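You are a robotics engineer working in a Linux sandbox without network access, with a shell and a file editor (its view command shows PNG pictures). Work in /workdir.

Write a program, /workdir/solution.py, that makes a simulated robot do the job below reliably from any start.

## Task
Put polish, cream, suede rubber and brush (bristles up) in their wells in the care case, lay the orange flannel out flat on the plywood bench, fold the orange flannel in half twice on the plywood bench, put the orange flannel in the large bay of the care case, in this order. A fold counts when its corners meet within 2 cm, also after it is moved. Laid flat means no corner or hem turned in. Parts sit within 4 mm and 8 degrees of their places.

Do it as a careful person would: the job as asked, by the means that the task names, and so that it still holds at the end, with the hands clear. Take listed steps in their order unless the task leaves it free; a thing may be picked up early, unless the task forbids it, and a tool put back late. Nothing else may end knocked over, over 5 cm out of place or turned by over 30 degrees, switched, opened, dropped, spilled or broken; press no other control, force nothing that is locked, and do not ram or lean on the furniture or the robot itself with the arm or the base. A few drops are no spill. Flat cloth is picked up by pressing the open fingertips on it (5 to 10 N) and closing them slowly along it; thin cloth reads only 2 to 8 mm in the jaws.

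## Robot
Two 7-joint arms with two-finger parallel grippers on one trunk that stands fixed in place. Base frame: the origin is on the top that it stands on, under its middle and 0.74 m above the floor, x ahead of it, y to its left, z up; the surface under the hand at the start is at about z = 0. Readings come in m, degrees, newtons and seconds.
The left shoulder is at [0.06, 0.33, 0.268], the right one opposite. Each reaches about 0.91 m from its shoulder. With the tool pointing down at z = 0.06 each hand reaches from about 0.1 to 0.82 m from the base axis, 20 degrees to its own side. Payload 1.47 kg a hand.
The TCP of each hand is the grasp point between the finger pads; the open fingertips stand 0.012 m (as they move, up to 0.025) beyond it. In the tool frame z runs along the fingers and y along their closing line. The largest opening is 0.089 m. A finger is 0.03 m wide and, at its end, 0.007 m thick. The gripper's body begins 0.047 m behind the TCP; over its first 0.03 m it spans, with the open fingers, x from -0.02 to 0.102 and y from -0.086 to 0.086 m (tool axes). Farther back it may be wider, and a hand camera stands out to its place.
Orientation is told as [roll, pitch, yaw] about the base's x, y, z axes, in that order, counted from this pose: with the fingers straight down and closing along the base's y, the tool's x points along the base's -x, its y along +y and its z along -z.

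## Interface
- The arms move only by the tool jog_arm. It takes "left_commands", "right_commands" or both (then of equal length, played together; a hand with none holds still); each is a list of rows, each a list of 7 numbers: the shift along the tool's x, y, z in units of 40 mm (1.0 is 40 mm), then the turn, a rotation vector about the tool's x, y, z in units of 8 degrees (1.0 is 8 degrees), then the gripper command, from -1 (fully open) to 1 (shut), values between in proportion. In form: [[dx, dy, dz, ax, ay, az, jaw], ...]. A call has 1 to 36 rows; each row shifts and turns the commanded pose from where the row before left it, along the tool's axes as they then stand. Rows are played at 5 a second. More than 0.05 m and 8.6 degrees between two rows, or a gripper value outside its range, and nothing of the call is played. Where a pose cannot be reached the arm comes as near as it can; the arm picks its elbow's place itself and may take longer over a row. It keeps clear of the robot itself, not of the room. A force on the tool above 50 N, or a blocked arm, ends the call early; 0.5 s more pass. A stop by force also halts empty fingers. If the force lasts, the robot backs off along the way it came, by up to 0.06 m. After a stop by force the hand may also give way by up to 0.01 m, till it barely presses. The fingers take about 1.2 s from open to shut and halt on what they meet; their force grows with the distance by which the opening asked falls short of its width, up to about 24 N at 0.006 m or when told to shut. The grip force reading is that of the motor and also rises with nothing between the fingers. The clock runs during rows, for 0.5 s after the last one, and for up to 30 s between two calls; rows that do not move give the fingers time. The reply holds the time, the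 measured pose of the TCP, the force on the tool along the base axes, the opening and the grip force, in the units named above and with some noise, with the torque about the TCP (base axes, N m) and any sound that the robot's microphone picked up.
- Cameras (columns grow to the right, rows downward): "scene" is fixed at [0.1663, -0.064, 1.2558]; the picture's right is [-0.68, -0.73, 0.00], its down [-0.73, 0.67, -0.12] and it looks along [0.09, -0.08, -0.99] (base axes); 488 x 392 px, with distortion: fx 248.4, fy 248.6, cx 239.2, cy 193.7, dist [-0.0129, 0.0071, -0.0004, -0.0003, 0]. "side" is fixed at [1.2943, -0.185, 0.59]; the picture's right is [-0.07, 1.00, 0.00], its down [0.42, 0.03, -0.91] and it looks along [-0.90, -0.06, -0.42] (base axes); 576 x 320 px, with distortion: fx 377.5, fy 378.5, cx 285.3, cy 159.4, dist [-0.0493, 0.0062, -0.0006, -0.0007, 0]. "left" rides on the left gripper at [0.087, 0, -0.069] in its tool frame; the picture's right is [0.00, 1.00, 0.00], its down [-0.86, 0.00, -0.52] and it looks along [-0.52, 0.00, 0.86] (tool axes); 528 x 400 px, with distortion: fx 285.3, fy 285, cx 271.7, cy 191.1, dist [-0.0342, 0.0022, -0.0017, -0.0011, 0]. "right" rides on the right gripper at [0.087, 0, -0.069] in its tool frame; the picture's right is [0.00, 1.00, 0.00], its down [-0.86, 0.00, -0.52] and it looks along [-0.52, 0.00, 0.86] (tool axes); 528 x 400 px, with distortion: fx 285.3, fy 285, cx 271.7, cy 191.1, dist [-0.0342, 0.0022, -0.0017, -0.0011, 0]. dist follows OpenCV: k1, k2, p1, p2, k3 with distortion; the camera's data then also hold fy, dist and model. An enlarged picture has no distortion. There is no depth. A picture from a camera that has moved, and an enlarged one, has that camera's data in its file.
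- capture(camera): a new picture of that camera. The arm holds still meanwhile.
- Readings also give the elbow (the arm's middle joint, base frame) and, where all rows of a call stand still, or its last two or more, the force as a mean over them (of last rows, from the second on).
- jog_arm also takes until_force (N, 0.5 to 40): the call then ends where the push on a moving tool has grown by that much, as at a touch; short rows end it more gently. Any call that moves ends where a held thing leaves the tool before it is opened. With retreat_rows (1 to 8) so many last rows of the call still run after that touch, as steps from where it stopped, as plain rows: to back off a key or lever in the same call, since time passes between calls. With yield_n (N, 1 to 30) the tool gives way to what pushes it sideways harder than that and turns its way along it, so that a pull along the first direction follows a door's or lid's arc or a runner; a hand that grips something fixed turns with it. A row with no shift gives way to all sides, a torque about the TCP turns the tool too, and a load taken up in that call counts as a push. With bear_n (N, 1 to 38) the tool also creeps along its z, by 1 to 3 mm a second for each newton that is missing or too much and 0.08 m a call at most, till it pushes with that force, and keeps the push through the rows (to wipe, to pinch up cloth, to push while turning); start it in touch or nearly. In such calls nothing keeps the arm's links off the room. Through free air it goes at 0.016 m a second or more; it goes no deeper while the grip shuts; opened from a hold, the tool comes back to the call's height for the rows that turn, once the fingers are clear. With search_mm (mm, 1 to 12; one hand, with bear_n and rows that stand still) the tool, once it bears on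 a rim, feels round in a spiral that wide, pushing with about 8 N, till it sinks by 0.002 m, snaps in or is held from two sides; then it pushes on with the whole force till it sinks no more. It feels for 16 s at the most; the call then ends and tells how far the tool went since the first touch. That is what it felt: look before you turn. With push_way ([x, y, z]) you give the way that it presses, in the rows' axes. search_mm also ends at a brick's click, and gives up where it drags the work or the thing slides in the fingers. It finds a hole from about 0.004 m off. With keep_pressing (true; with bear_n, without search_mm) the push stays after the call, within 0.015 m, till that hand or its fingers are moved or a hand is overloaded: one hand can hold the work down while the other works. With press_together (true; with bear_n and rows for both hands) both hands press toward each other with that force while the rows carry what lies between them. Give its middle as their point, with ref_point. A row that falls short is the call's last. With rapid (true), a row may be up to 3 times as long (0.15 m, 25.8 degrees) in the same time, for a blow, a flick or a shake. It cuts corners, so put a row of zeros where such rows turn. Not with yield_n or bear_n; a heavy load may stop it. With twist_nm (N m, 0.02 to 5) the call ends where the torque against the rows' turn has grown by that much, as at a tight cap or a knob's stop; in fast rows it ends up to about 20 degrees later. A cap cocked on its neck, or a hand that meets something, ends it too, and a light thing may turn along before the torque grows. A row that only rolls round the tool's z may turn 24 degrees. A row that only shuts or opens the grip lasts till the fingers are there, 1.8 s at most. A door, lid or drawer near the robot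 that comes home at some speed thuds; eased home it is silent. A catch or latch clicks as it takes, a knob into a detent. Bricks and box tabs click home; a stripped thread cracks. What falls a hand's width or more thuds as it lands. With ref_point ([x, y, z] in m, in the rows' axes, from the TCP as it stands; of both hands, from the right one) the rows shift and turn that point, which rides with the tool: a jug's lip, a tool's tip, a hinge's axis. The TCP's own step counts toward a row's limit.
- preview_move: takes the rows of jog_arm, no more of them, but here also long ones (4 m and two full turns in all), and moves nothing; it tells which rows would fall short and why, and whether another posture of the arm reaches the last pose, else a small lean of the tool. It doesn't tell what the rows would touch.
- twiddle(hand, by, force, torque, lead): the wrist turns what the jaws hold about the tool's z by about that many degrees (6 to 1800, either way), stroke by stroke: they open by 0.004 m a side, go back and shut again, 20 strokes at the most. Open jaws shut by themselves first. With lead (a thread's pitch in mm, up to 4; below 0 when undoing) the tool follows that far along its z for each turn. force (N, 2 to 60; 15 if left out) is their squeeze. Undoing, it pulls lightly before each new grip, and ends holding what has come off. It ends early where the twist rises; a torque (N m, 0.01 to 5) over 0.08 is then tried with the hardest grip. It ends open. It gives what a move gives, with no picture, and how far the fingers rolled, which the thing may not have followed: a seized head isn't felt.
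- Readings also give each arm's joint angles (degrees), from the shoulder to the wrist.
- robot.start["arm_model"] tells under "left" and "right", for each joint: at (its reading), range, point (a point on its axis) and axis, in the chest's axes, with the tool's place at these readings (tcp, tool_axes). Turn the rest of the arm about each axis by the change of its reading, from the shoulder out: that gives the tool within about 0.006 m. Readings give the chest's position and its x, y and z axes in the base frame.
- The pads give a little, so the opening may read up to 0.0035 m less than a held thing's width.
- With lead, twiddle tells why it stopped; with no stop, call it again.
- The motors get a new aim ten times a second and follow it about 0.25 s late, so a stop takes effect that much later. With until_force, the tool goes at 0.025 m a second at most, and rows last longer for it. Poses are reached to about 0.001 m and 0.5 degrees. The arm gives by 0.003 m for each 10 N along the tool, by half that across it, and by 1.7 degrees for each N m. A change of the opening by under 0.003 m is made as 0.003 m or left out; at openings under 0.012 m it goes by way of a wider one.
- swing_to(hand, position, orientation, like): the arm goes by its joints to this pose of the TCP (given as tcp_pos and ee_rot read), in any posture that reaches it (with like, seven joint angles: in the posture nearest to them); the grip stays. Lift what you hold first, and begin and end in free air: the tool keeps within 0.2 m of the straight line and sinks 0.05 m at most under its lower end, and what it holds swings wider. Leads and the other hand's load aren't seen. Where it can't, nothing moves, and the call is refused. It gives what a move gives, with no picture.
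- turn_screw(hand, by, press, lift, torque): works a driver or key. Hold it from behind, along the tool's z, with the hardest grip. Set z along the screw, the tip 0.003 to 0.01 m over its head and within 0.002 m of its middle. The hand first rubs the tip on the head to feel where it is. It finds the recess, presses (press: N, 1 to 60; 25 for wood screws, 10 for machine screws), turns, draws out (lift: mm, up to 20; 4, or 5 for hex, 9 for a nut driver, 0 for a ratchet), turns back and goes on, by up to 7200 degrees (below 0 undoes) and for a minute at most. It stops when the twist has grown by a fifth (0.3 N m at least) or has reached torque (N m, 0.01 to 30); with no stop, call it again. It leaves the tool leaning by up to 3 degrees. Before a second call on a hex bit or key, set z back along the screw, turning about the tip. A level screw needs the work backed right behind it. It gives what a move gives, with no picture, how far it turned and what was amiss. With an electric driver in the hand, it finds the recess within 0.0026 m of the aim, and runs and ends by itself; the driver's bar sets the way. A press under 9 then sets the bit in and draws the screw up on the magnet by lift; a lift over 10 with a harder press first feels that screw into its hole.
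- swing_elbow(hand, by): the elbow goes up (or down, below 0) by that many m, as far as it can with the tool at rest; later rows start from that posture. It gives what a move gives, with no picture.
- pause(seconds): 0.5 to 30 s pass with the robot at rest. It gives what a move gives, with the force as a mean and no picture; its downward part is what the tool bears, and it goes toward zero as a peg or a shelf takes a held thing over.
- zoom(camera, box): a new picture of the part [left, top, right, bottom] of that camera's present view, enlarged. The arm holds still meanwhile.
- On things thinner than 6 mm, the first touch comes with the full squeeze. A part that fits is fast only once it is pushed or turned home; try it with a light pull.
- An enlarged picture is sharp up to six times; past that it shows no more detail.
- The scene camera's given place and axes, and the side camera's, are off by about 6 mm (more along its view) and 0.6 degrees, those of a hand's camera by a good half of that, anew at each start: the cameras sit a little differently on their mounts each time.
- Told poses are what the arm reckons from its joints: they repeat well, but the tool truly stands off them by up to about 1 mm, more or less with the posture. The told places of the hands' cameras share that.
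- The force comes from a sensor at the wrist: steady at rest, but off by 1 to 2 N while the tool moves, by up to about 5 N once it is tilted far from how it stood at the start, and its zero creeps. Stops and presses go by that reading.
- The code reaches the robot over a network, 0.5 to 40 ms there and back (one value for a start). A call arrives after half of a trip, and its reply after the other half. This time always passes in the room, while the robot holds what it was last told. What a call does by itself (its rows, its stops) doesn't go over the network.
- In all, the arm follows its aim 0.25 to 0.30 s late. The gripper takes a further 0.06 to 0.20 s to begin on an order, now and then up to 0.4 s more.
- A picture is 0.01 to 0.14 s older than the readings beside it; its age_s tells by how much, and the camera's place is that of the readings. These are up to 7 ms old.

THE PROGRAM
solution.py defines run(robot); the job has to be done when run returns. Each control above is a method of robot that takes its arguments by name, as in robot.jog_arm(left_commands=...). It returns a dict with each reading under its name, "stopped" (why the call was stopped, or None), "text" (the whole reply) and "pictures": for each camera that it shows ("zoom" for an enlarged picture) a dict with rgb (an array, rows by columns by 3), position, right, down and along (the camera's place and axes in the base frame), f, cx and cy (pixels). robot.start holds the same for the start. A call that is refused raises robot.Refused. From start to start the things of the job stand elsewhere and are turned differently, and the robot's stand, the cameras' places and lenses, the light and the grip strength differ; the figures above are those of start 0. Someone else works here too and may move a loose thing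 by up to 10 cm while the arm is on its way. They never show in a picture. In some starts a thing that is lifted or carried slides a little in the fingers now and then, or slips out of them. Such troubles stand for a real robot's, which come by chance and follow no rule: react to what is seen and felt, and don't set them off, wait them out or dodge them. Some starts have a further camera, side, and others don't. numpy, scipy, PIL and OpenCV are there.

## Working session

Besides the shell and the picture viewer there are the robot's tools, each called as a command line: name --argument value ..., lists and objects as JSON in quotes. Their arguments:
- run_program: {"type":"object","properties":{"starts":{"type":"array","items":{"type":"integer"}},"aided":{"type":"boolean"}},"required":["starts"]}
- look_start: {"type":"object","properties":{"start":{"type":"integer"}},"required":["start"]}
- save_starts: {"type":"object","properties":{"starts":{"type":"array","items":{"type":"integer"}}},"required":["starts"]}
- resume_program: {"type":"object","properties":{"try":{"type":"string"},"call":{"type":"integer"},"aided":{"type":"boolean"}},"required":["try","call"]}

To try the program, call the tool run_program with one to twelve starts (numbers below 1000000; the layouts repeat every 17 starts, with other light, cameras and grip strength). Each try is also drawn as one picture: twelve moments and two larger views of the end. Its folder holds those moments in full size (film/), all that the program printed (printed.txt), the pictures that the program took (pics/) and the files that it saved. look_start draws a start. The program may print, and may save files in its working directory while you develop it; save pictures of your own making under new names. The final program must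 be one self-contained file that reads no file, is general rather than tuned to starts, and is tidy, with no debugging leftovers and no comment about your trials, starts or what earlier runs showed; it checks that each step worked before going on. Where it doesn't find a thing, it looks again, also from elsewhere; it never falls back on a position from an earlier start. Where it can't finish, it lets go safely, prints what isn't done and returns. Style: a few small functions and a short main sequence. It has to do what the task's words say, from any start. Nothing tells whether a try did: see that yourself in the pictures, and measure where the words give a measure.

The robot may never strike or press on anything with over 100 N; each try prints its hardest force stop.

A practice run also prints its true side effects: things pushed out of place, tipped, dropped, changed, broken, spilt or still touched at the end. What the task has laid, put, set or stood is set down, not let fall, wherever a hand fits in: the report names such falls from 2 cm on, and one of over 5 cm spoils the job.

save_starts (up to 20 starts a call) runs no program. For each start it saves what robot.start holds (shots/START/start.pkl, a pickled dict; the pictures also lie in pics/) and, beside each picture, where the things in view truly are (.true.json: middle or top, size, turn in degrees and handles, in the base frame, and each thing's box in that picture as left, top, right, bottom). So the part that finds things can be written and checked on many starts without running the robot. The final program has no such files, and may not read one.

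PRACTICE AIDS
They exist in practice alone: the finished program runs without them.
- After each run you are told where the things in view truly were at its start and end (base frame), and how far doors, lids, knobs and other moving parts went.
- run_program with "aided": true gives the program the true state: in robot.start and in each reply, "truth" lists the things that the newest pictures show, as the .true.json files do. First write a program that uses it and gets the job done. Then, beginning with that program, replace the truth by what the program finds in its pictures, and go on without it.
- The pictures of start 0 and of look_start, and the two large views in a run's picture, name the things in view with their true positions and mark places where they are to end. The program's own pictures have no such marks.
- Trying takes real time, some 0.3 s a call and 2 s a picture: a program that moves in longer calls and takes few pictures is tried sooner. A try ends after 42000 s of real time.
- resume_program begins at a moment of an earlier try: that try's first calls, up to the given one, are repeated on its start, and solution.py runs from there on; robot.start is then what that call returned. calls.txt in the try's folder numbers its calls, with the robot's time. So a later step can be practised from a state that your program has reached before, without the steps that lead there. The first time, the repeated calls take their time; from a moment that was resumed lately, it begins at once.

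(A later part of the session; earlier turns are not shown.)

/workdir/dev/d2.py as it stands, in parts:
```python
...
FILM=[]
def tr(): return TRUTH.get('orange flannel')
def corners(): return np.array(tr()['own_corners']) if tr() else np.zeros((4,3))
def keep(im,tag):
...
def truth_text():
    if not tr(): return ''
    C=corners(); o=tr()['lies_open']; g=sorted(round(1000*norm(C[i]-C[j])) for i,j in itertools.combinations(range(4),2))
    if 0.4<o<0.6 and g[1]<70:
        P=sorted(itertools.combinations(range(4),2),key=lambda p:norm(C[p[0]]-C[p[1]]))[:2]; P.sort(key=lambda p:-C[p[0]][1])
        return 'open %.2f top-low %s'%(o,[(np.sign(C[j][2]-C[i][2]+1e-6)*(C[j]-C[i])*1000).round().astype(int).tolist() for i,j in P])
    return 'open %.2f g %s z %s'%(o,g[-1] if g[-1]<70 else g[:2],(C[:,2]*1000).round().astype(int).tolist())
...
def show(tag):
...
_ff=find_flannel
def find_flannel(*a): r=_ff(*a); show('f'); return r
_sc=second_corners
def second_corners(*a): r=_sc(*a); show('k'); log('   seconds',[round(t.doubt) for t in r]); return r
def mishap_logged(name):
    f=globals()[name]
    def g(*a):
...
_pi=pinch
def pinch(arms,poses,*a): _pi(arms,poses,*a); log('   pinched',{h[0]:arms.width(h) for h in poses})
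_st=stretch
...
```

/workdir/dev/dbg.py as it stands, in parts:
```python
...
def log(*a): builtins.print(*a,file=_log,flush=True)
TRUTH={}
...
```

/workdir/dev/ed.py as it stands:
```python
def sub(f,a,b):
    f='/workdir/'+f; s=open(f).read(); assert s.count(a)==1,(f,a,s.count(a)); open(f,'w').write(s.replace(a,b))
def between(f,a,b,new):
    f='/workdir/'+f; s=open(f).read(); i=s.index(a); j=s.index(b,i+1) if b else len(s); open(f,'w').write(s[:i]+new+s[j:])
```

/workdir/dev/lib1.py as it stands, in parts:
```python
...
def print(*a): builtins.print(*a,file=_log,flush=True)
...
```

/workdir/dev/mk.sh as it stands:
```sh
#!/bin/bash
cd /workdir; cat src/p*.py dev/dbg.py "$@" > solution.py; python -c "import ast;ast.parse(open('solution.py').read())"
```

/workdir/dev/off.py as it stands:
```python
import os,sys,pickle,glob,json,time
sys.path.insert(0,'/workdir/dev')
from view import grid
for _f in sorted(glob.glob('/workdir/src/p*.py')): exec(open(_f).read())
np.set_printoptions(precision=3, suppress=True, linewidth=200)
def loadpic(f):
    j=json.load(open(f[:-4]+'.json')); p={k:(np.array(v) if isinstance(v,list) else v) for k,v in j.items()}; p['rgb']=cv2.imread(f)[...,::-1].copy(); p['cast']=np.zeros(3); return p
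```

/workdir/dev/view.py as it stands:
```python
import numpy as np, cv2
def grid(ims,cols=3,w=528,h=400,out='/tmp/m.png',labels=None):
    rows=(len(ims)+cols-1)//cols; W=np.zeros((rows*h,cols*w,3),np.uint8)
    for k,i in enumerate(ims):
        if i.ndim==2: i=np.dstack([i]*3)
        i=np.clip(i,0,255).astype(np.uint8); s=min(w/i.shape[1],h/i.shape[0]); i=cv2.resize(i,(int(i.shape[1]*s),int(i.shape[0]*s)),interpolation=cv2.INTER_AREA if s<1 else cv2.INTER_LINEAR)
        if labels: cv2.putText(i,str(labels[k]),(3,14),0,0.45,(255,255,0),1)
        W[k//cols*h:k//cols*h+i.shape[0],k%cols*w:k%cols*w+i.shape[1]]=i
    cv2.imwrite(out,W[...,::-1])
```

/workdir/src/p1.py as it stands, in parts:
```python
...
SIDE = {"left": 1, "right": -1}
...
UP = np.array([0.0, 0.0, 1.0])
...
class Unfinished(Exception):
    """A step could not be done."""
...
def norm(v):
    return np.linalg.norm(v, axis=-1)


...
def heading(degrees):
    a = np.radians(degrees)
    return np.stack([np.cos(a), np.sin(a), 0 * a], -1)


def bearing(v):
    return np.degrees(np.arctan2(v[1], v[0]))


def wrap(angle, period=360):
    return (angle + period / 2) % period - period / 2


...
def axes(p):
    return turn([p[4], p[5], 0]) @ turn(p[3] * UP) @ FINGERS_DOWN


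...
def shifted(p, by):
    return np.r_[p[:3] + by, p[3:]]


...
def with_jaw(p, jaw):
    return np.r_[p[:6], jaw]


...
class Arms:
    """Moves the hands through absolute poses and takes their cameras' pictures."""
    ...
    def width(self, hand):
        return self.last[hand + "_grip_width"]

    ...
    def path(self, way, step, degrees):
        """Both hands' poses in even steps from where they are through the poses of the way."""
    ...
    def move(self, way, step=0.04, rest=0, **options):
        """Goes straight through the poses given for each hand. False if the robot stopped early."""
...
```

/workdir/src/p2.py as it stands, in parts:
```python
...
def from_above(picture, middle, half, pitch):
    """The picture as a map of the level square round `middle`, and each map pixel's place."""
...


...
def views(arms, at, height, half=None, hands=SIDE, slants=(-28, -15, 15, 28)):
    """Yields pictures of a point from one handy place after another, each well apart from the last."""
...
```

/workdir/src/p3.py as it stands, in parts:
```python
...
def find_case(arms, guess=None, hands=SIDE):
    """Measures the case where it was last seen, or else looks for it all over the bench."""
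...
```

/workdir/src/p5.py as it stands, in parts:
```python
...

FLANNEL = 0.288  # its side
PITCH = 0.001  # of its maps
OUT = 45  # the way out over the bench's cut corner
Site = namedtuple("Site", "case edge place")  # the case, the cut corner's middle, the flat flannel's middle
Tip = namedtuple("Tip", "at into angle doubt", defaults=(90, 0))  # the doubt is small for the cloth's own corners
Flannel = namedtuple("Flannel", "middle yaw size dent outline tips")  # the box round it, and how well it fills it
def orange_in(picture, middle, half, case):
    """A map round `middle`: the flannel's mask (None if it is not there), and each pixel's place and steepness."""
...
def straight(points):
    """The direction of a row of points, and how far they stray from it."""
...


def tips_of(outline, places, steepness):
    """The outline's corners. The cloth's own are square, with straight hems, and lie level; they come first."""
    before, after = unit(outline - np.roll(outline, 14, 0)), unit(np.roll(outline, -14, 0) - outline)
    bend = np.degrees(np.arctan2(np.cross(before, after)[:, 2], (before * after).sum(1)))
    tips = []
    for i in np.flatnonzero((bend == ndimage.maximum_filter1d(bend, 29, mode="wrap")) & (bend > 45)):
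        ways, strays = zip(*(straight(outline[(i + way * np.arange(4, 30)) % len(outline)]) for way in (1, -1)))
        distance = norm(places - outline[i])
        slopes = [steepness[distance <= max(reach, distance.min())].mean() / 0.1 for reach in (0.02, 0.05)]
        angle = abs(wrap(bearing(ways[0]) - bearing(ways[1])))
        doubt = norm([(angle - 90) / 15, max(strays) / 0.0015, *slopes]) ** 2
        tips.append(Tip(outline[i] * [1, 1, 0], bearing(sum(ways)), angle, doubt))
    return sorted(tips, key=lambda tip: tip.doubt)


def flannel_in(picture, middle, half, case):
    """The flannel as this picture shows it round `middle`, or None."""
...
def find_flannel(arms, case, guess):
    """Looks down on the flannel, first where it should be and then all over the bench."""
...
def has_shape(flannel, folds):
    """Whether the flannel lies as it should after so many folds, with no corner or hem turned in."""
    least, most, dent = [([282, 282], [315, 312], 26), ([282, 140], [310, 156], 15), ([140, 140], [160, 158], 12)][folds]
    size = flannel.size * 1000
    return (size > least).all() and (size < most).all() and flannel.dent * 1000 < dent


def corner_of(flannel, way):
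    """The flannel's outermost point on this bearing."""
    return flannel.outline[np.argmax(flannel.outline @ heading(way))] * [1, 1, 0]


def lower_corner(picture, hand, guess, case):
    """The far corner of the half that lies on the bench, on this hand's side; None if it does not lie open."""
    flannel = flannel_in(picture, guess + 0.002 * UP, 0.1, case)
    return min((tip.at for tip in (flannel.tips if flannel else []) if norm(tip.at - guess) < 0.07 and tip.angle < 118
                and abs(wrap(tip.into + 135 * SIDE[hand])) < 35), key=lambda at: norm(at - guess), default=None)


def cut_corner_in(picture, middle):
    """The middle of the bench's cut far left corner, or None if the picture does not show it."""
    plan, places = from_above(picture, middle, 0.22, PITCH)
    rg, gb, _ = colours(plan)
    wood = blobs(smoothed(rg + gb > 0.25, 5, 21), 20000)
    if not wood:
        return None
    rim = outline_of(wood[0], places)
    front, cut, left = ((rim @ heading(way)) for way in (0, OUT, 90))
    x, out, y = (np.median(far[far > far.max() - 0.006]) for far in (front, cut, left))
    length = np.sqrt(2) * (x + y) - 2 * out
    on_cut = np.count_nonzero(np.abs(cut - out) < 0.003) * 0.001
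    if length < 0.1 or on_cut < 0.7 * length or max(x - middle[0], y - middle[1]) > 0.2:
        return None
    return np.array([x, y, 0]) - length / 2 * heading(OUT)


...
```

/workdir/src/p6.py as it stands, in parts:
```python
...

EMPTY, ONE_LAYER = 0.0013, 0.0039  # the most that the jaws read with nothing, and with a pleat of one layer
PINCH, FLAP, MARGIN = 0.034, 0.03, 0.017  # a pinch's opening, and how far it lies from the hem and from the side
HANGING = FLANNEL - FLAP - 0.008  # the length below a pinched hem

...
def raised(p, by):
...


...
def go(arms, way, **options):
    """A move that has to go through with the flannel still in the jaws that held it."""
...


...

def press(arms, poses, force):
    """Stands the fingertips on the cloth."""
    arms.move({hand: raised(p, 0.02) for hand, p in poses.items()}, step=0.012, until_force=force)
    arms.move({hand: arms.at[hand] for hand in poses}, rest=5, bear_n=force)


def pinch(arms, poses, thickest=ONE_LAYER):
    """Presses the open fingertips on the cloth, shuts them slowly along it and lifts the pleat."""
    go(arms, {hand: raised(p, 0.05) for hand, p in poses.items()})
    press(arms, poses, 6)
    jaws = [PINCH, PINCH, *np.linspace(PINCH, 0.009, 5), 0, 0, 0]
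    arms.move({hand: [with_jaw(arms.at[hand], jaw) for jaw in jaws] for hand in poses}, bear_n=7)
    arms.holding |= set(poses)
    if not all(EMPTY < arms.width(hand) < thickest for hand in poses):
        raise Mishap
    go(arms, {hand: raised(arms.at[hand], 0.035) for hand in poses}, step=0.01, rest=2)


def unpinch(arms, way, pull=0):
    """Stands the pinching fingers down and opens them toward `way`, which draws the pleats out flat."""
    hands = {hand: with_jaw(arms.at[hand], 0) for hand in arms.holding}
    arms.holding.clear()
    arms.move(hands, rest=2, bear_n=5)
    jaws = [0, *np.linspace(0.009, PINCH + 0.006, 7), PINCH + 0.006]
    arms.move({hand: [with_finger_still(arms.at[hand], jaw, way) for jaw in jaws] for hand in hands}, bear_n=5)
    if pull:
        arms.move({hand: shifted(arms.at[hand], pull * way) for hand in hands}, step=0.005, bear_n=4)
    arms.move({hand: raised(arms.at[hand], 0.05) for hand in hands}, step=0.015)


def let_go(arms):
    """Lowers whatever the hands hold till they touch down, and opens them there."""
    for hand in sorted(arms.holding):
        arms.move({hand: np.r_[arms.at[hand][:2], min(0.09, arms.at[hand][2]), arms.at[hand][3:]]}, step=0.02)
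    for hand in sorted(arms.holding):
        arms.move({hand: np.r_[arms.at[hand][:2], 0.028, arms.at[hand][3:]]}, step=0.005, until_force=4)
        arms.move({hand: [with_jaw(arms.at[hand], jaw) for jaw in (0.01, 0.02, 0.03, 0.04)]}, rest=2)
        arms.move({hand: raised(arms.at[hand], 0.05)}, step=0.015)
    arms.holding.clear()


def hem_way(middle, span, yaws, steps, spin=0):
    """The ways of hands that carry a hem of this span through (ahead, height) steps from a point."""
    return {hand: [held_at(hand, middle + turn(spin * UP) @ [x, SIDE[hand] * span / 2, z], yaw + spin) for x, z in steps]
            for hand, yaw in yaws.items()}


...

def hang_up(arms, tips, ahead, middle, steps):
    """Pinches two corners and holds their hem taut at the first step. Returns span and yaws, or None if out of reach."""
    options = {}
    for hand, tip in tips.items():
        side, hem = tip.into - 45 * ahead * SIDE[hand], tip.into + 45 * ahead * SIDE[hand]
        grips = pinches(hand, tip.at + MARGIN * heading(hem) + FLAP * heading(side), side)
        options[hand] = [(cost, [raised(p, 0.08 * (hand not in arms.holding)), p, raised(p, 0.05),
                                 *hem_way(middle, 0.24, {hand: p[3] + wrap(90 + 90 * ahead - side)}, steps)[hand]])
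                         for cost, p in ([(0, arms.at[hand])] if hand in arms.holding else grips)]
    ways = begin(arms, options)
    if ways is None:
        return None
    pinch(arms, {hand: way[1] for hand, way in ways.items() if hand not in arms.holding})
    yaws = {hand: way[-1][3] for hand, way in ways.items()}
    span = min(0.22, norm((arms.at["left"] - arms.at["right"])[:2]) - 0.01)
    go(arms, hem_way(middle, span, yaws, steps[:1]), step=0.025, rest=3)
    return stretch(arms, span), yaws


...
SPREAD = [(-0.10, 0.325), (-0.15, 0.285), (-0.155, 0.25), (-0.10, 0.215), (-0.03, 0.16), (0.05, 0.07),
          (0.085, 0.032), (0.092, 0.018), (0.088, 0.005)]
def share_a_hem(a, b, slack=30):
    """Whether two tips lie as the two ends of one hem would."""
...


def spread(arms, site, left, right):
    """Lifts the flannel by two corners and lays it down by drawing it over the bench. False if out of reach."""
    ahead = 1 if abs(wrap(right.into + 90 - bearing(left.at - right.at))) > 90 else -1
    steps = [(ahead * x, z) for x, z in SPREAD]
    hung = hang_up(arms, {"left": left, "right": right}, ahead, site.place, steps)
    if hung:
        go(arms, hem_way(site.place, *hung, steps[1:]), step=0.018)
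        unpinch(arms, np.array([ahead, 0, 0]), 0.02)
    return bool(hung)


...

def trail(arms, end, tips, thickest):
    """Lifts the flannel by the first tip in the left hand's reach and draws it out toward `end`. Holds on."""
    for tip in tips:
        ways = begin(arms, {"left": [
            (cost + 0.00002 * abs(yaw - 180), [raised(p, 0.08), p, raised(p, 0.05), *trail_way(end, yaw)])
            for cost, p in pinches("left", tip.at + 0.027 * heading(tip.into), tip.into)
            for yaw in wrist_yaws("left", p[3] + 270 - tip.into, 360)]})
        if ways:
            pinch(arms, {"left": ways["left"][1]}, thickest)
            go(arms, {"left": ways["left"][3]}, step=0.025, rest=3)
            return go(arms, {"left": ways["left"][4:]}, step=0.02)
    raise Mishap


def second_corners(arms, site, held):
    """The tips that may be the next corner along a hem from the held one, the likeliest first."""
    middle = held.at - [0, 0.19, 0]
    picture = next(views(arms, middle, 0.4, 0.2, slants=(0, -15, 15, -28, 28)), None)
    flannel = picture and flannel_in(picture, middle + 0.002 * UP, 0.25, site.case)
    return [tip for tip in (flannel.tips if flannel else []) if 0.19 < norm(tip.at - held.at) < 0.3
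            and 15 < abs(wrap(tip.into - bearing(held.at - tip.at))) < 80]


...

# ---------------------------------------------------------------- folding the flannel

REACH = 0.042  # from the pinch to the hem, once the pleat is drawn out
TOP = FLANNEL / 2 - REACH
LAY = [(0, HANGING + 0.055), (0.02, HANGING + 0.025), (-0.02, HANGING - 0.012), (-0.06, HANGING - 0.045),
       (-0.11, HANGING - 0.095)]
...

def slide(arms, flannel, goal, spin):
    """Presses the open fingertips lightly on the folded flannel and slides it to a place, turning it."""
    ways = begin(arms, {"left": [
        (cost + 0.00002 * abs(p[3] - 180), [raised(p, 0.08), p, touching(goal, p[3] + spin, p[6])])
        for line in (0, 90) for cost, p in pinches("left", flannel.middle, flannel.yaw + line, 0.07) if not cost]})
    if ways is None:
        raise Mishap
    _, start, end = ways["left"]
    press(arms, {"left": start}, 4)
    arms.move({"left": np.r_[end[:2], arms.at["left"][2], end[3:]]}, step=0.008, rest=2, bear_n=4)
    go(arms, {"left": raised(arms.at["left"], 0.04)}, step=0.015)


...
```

View /tmp/m.png

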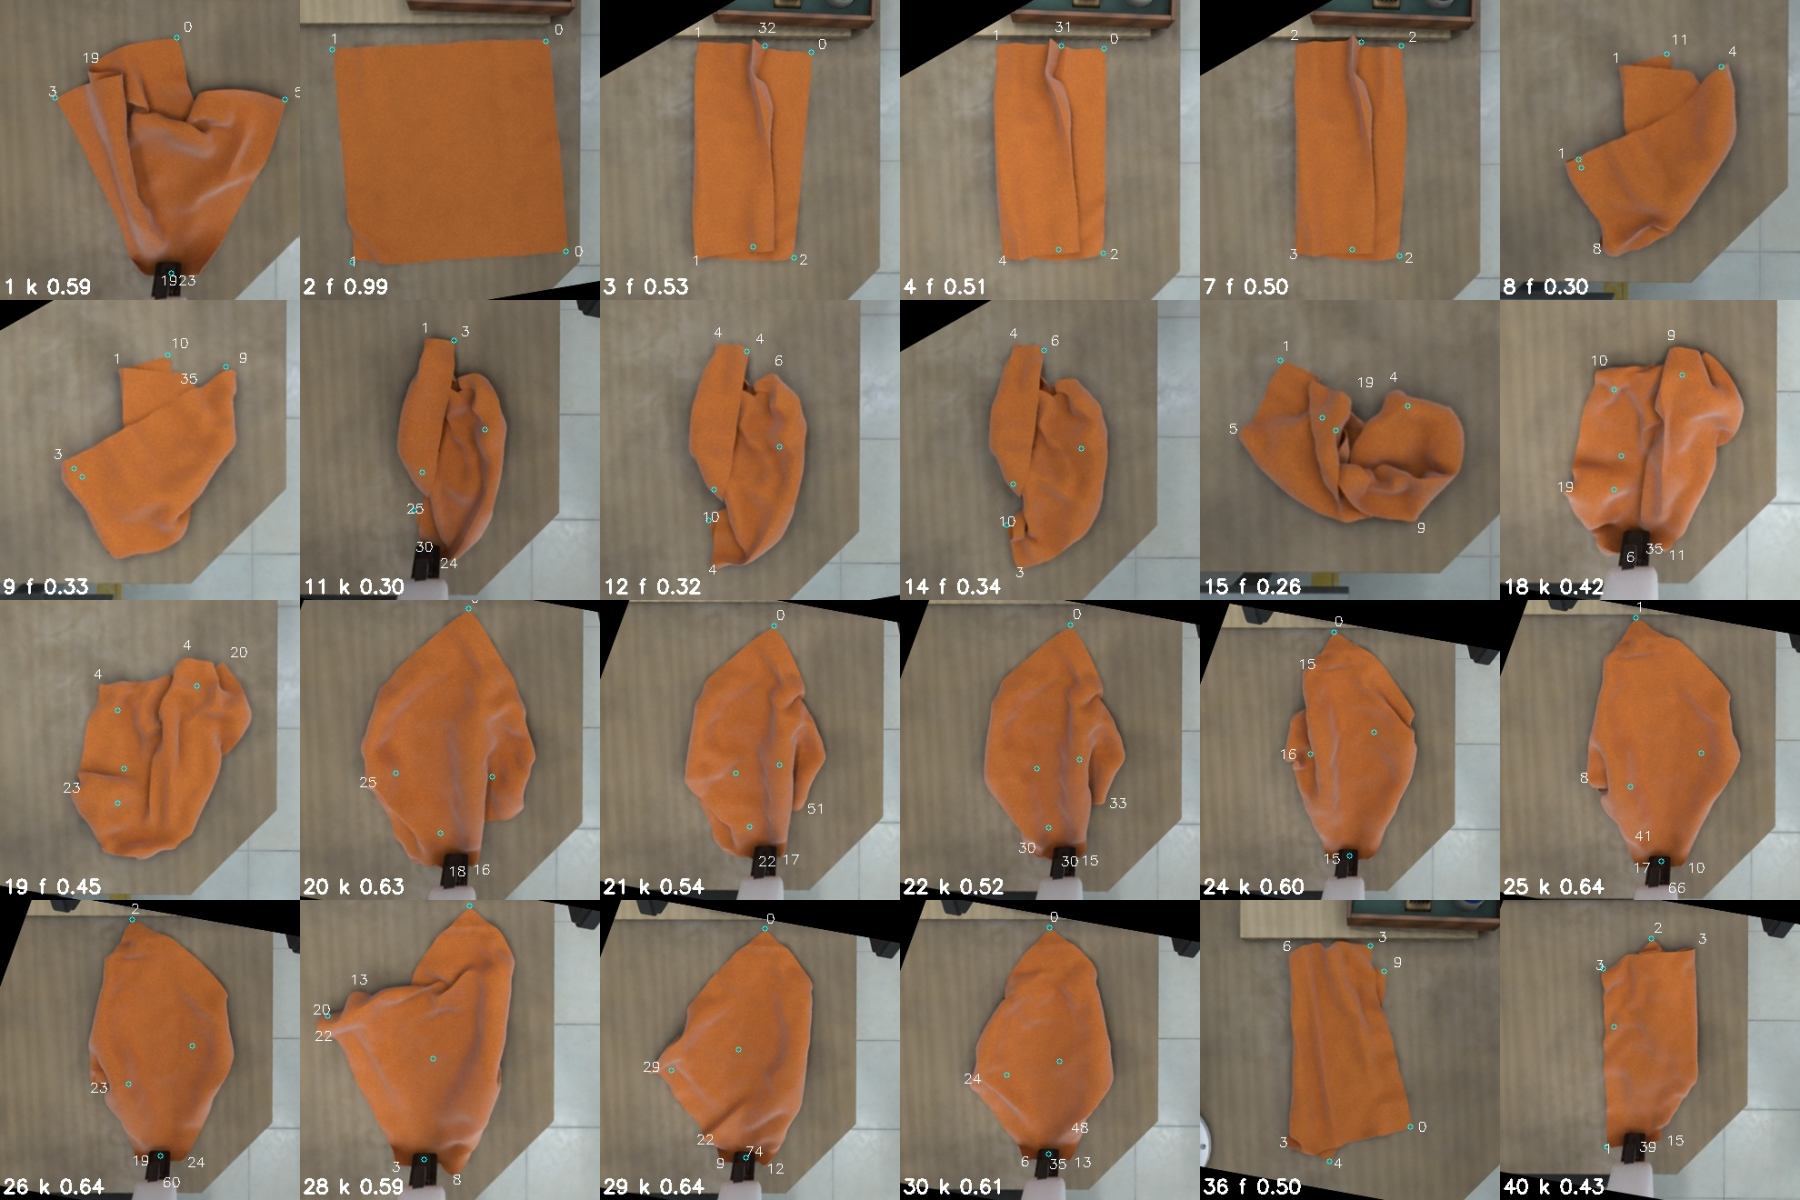

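```bash
cd /workdir; python - <<'EOF'
exec(open('/workdir/dev/off.py').read())
pic,h,g,case,c=pickle.load(open('runs/042_start3/low03.pkl','rb')); F=flannel_in(pic,g+0.002*UP,0.1,case); print(g,c,[(t.at,round(t.into),round(t.angle)) for t in F.tips])
m,pl,s=orange_in(pic,g+0.002*UP,0.1,case); grid([pic['rgb'],from_above(pic,g,0.1,0.001)[0]['rgb'],np.dstack([m*255]*3).astype('u1')],3,400,300)
EOF
```

```text
[0.44  0.339 0.   ] [0.427 0.337 0.001] [(array([0.44, 0.24, 0.  ]), 136, 89), (array([0.369, 0.239, 0.   ]), 47, 94), (array([0.364, 0.339, 0.   ]), -44, 100)]
```

View /tmp/m.png

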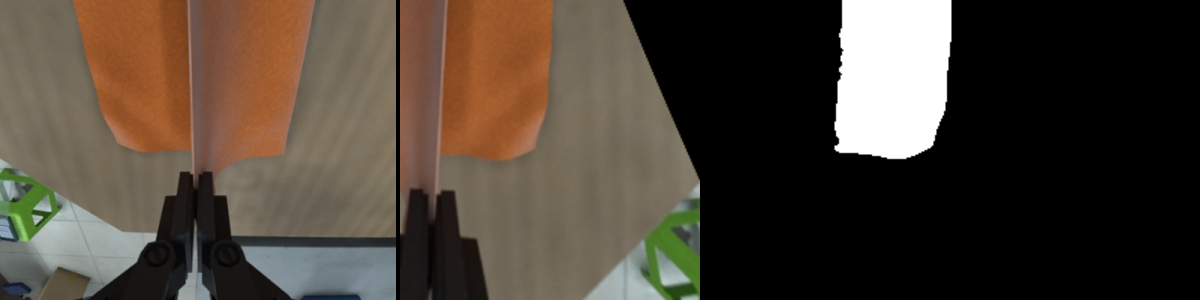

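```bash
cd /workdir; python - <<'EOF'
import sys; sys.path.insert(0,'dev')
from ed import *
P5,P6='src/p5.py','src/p6.py'
sub(P5,'FLANNEL = 0.288','FLANNEL = 0.295')
sub(P5,'"at into angle doubt", defaults=(90, 0))','"at into blunt doubt", defaults=(0, 0))')
sub(P5,'''        angle = abs(wrap(bearing(ways[0]) - bearing(ways[1])))
''','''        angle = abs(wrap(bearing(ways[0]) - bearing(ways[1])))
        near = outline[(i + np.arange(-20, 21)) % len(outline)]
        sides = [outline[(i + way * np.arange(20, 45)) % len(outline)] for way in (1, -1)]
        blunt = min(sum(norm(np.cross(near - side.mean(0), straight(side)[0])) for side in sides))
''')
sub(P5,'bearing(sum(ways)), angle, doubt))','bearing(sum(ways)), blunt, doubt))')
sub(P5,"return np.array([x, y, 0]) - length / 2 * heading(OUT)","return np.array([x, y, 0]) - (length / 2 - 0.002) * heading(OUT)")
EOF
cat > /tmp/t.py <<'EOF'
exec(open('/workdir/dev/off.py').read())
for f in sorted(glob.glob('runs/042*/top_*f.pkl'))+sorted(glob.glob('runs/02[56]*/top_s*.pkl')):
    pic,t,at=pickle.load(open(f,'rb')); C=np.array(t['own_corners'])
    if t['lies_open']<0.85: continue
    F=flannel_in(pic,np.r_[at[:2],0.002],0.3,np.array([0.44,-0.11,0]))
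    print(f[5:].replace('_start','/').replace('/top_',' ')[:-4],t['lies_open'],(F.size*1000).round(),round(F.dent*1000),[(round(x.doubt),round(x.blunt*1000)) for x in F.tips[:5]],(C[:,2]*1000).round())
out=[]
for f in sorted(glob.glob('runs/042*/low*.pkl')):
    pic,h,g,case,c=pickle.load(open(f,'rb')); F=flannel_in(pic,g+0.002*UP,0.1,case); t=min(F.tips,key=lambda t:norm(t.at-c)); out.append((round(norm((t.at-c)[:2])*1000),round(t.blunt*1000),round(t.doubt)))
print(out)
EOF
python /tmp/t.py
```

```text
042/0 03f 1.0 [298. 297.] 8 [(0, 2), (1, 8), (1, 1), (1, 6)] [5. 3. 1. 3.]
042/0 04f 0.93 [305. 281.] 16 [(0, 1), (1, 7), (3, 7), (3, 4)] [5. 3. 1. 2.]
042/0 05f 0.98 [301. 293.] 10 [(1, 6), (1, 0), (1, 5), (2, 7)] [1. 1. 1. 2.]
042/0 06f 0.97 [302. 288.] 11 [(1, 5), (1, 3), (3, 2), (3, 7)] [1. 1. 1. 2.]
042/1 02f 0.96 [299. 297.] 42 [(1, 2), (1, 3), (1, 3), (3, 0)] [4. 3. 1. 1.]
042/1 03f 1.0 [303. 297.] 9 [(1, 4), (1, 0), (1, 7), (3, 6)] [1. 1. 1. 3.]
042/3 02f 0.99 [299. 299.] 14 [(0, 2), (0, 3), (1, 5), (1, 2)] [1. 2. 1. 5.]
042/3 41f 0.96 [299. 293.] 13 [(1, 3), (1, 2), (1, 6), (2, 7)] [1. 1. 8. 1.]
042/4 03f 0.97 [300. 293.] 11 [(1, 2), (1, 3), (1, 3), (5, 5)] [ 1.  4. 12.  3.]
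025/0 s1 0.92 [313. 297.] 24 [(1, 0), (1, 8), (1, 4), (17, 5)] [13.  3. 21.  3.]
026/0 s0 0.92 [314. 297.] 25 [(1, 8), (1, 0), (1, 3), (18, 4)] [13.  3. 21.  3.]
026/0 s1 0.96 [303. 295.] 18 [(1, 2), (1, 7), (5, 11), (9, 7)] [4. 3. 1. 1.]
026/0 s2 0.89 [307. 277.] 13 [(2, 4), (2, 0), (3, 11), (8, 13), (10, 1)] [6. 1. 1. 2.]
026/0 s3 0.88 [302. 285.] 23 [(1, 1), (3, 1), (3, 11), (12, 18), (13, 6)] [12.  1.  1. 12.]
026/0 s4 0.89 [301. 292.] 27 [(2, 2), (2, 1), (3, 8), (4, 1)] [15.  1. 12. 20.]
026/0 s5 0.88 [304. 284.] 23 [(1, 2), (2, 1), (3, 0), (6, 5), (15, 13)] [15. 14. 10. 14.]
026/0 s7 0.99 [304. 303.] 25 [(0, 3), (3, 1), (5, 5), (7, 5), (14, 11)] [2. 1. 9. 9.]
[(2, 2, 2), (4, 2, 2), (2, 2, 4), (3, 1, 2), (1, 0, 2), (2, 3, 2), (1, 0, 3), (2, 2, 2), (1, 10, 6), (2, 4, 0), (63, 1, 4), (2, 5, 1), (1, 4, 1), (3, 2, 2), (4, 6, 2), (3, 3, 4), (1, 0, 1), (2, 6, 1), (1, 1, 2), (2, 6, 1)]
```

```bash
cd /workdir; python - <<'EOF'
import sys; sys.path.insert(0,'dev')
from ed import *
P5,P6='src/p5.py','src/p6.py'
sub(P5,'"at into blunt doubt", defaults=(0, 0))','"at into doubt", defaults=[0])')
between(P5,"        near = outline[(i + np.arange(-20","        doubt = norm","")
sub(P5,'bearing(sum(ways)), blunt, doubt))','bearing(sum(ways)), doubt))')
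sub(P5,"and tip.angle < 118","and tip.doubt < 10")
between(P5,"    least, most, dent = ","def corner_of",'''    least, most, dent = [([289, 288], [312, 308], 16), ([289, 142], [313, 156], 14), ([143, 143], [164, 160], 12)][folds]
    size, corners = flannel.size * 1000, sum(tip.doubt < 8 for tip in flannel.tips)
    return (size > least).all() and (size < most).all() and flannel.dent * 1000 < dent and (folds or corners >= 4)


''')
between(P6,"def press(","def unpinch(",'''def press(arms, poses, force):
    """Brings the fingertips down till they stand on the cloth."""
    arms.move({hand: raised(p, 0.016) for hand, p in poses.items()}, step=0.012, until_force=6)
    for _ in range(4):
        before = dict(arms.at)
        arms.move({hand: arms.at[hand] for hand in poses}, rest=3, bear_n=force)
        if all(before[hand][2] - arms.at[hand][2] < 0.004 for hand in poses):
            break


def pinch(arms, poses, thickest):
    """Presses the open fingertips on the cloth, shuts them slowly along it and lifts the pleat."""
    arms.holding |= set(poses)
    left = dict(poses)
    for along in (0.005, -0.006, None):
        press(arms, left, 6)
        jaws = [PINCH, *np.linspace(PINCH, 0.009, 5), 0, 0, 0]
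        arms.move({hand: [with_jaw(arms.at[hand], jaw) for jaw in jaws] for hand in left}, bear_n=7)
        left = {hand: p for hand, p in poses.items() if not EMPTY < arms.width(hand) < ONE_LAYER}
        if not (left and along):
            break
        arms.move({hand: [with_jaw(arms.at[hand], jaw) for jaw in jaws[::-1]] for hand in left}, bear_n=5)
        left = {hand: shifted(p, along * axes(p)[:, 1]) for hand, p in left.items()}
        arms.move({hand: [raised(arms.at[hand], 0.02), raised(p, 0.02)] for hand, p in left.items()}, step=0.01)
    if not all(EMPTY < arms.width(hand) < thickest for hand in poses):
        raise Mishap
    go(arms, {hand: raised(arms.at[hand], 0.035) for hand in poses}, step=0.01, rest=2)


''')
between(P6,"def let_go(","def hem_way(",'''def let_go(arms):
    """Lowers whatever the hands hold till they touch down, and opens them there."""
    hands = sorted(arms.holding)
    arms.holding.clear()
    if hands:
        arms.move({hand: raised(arms.at[hand], 0.03 - arms.at[hand][2]) for hand in hands}, step=0.005, until_force=5)
        arms.move({hand: [with_jaw(arms.at[hand], jaw) for jaw in (0.01, 0.02, 0.03, 0.04)] for hand in hands}, rest=2)
        arms.move({hand: raised(arms.at[hand], 0.05) for hand in hands}, step=0.015)


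''')
sub(P6,"def hang_up(arms, tips, ahead, middle, steps):","def hang_up(arms, tips, ahead, middle, steps, thickest):")
sub(P6,"if hand not in arms.holding})\n    yaws","if hand not in arms.holding}, thickest)\n    yaws")
sub(P6,"ahead, site.place, steps)\n","ahead, site.place, steps, ANY)\n")
sub(P6,"EMPTY, ONE_LAYER = 0.0013, 0.0039  # the most that the jaws read with nothing, and with a pleat of one layer","EMPTY, ONE_LAYER, ANY = 0.0014, 0.0039, 0.02  # the most that the jaws read with nothing, one layer's pleat or more")
sub(P6,"HANGING = FLANNEL - FLAP - 0.008","HANGING = FLANNEL - FLAP - 0.013")
sub(P6,"def trail(arms, end, tips, thickest):","def trail(arms, end, tips):")
sub(P6,'ways["left"][1]}, thickest)','ways["left"][1]}, ANY)')
between(P6,"def second_corners(","# ---------------------------------------------------------------- folding",'''def second_grips(arms, site, held):
    """Where to take the trailing flannel next: the neighbours of the held corner if they show, else its widest points."""
    middle = held.at - [0, 0.19, 0]
    picture = next(views(arms, middle, 0.4, 0.2, slants=(0, -15, 15, -28, 28)), None)
    flannel = picture and flannel_in(picture, middle + 0.002 * UP, 0.25, site.case)
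    if not flannel:
        raise Mishap
    rim = flannel.outline[np.abs(norm(flannel.outline - held.at) - 0.24) < 0.04] * [1, 1, 0]
    widest = [(rim[np.argmax(side * rim[:, 0])], side) for side in (1, -1) if len(rim)]
    return [tip for tip in flannel.tips if tip.doubt < 12 and 0.19 < norm(tip.at - held.at) < 0.305
            and 15 < abs(wrap(tip.into - bearing(held.at - tip.at))) < 80] + [
        Tip(at, bearing(held.at - at) + 45 * side) for at, side in widest]


def flatten(arms, site, flannel, shake):
    """One try at laying the flannel flat: by two corners in view, or by one and the next that then shows."""
    end = np.array([0.38, site.place[1] + 0.19, 0])
    if shake:
        aside = (flannel.size[0] - flannel.size[1]) / 2 * heading(flannel.yaw % 180)
        trail(arms, end, [Tip(flannel.middle + aside, flannel.yaw + way) for way in (90, 0)])
        return unpinch(arms, heading(90))
    pairs = [sorted(pair, key=lambda tip: -tip.at[1]) for pair in itertools.combinations(flannel.tips, 2)
             if max(tip.doubt for tip in pair) < 8 and share_a_hem(*pair)]
    pairs = sorted(pairs, key=lambda pair: pair[0].doubt + pair[1].doubt)
    if not any(spread(arms, site, left, right) for left, right in pairs if left.at[1] - right.at[1] > 0.12):
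        trail(arms, end, sorted(flannel.tips, key=lambda tip: tip.doubt + 20 * tip.at[1]))
        held = Tip(end + [0, 0.027, 0], 270)
        if not any(spread(arms, site, held, tip) for tip in second_grips(arms, site, held)):
            unpinch(arms, heading(90))


''')
between(P6,"LAY = [","def slide(",'''LAY = [(0.04, HANGING + 0.055), (0.06, HANGING + 0.02), (0.02, HANGING - 0.012), (-0.03, HANGING - 0.035),
       (-0.065, HANGING - 0.055), (-0.11, HANGING - 0.095)]
RETURN = [(-TOP - 0.004, TOP + 0.002), (-0.7 * TOP, 0.91 * TOP), (-0.3 * TOP, 0.64 * TOP),
          (0.002, 0.036), (0.007, 0.018), (0, 0.005)]


def lower_hem(arms, site, middle):
    """The middle and the slant of the hem that lies on the bench, or None unless both its corners lie open."""
    left, right = (lower_corner(arms.picture(hand), hand, middle + [0, SIDE[hand] * FLANNEL / 2, 0], site.case)
                   for hand in SIDE)
    if left is None or right is None or abs(norm(left - right) - FLANNEL + 0.003) > 0.014:
        return None
    return (left + right) / 2, bearing(left - right) - 90


def fold_once(arms, site, flannel):
    """Lifts the far hem, lays the lower half on the bench and brings the hem back over it on to the other hem."""
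    yaw, far = wrap(flannel.yaw, 90), site.place + [0.06, 0, 0]
    tips = {hand: Tip(corner_of(flannel, yaw + 45 * side), yaw + 45 * side + 180) for hand, side in SIDE.items()}
    hung = hang_up(arms, tips, 1, far, LAY, ONE_LAYER)
    for _ in range(4 if hung else 0):
        go(arms, hem_way(far, *hung, LAY[1:]), step=0.015, rest=2)
        hem = far, 0
        for steps in (RETURN[:3], RETURN[3:]):
            if hem := hem and lower_hem(arms, site, hem[0]):
                go(arms, hem_way(hem[0] - REACH * heading(hem[1]), *hung, steps, hem[1]), step=0.01, rest=2)
        if hem:
            return unpinch(arms, heading(hem[1]))
        go(arms, hem_way(far, *hung, [(-0.05, 0.2), LAY[0]]), step=0.02, rest=4)
    if hung:
        go(arms, hem_way(site.place, *hung, SPREAD[1:]), step=0.018)
        unpinch(arms, heading(0), 0.02)


''')
sub('dev/d2.py',"""_sc=second_corners
def second_corners""","""_sc=second_grips
def second_grips""")
sub('dev/d2.py',"def find_flannel(*a): r=_ff(*a); show('f'); return r","""def find_flannel(*a):
    r=_ff(*a); show('f')
    if len(FILM)>LIMIT: raise Unfinished('practice limit')
    return r
LIMIT=24""")
sub('dev/d2.py',"def pinch(arms,poses,*a): _pi(arms,poses,*a); log('   pinched',{h[0]:arms.width(h) for h in poses})","""NP=[0]
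_pr=press
def press(arms,poses,f):
    if f==6 and NP[0]: log('   again',{h[0]:arms.width(h) for h in poses},W0)
    NP[0]+=1; _pr(arms,poses,f)
W0={}
_mv2=Arms.move
def _m2(s,way,*a,**k):
    r=_mv2(s,way,*a,**k)
    if k.get('bear_n')==7: W0.update({h[0]:s.width(h) for h in way})
    return r
Arms.move=_m2
def pinch(arms,poses,*a): NP[0]=0; _pi(arms,poses,*a); log('   pinched',{h[0]:arms.width(h) for h in poses})""")
EOF
cat > dev/cl.sh <<'EOF'
#!/bin/bash
# cl.sh RUN [grep -v pattern]: the cloth part of the logs
cd /workdir; for d in runs/$1_start*; do echo "== ${d##*_}"; (grep -q '^site' $d/log.txt && sed -n '/^site/,$p' $d/log.txt || tail -5 $d/log.txt) | sed 's/np.float64//g; s/array//g; s/<genexpr>:[0-9]*>//; s/ cast .*//; s/, /,/g' | grep -v -E "${2:-^zzz}" | cut -c1-150; done
EOF
chmod +x dev/cl.sh
cat > dev/r1.py <<'EOF'
def pack_parts(arms):
    case=find_case(arms,np.array(TRUTH['wooden care case']['centre'])*[1,1,0]+[0,0.1,0] if 'wooden care case' in TRUTH else None); return case
EOF
dev/mk.sh dev/d2.py; grep -n -E ' (25[0-9]|26[0-2])\.[0-9] s' runs/042_start0/calls.txt | tail -12
```

```text
208:208 250.8 s zoom
209:209 251.6 s jog_arm
210:210 253.6 s swing_to
211:211 253.6 s zoom
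212:212 256.1 s swing_to
213:213 256.1 s capture
214:214 258.1 s swing_to
215:215 258.1 s zoom
216:216 260.1 s swing_to
217:217 260.2 s zoom
218:218 262.2 s swing_to
219:219 262.2 s preview_move
```

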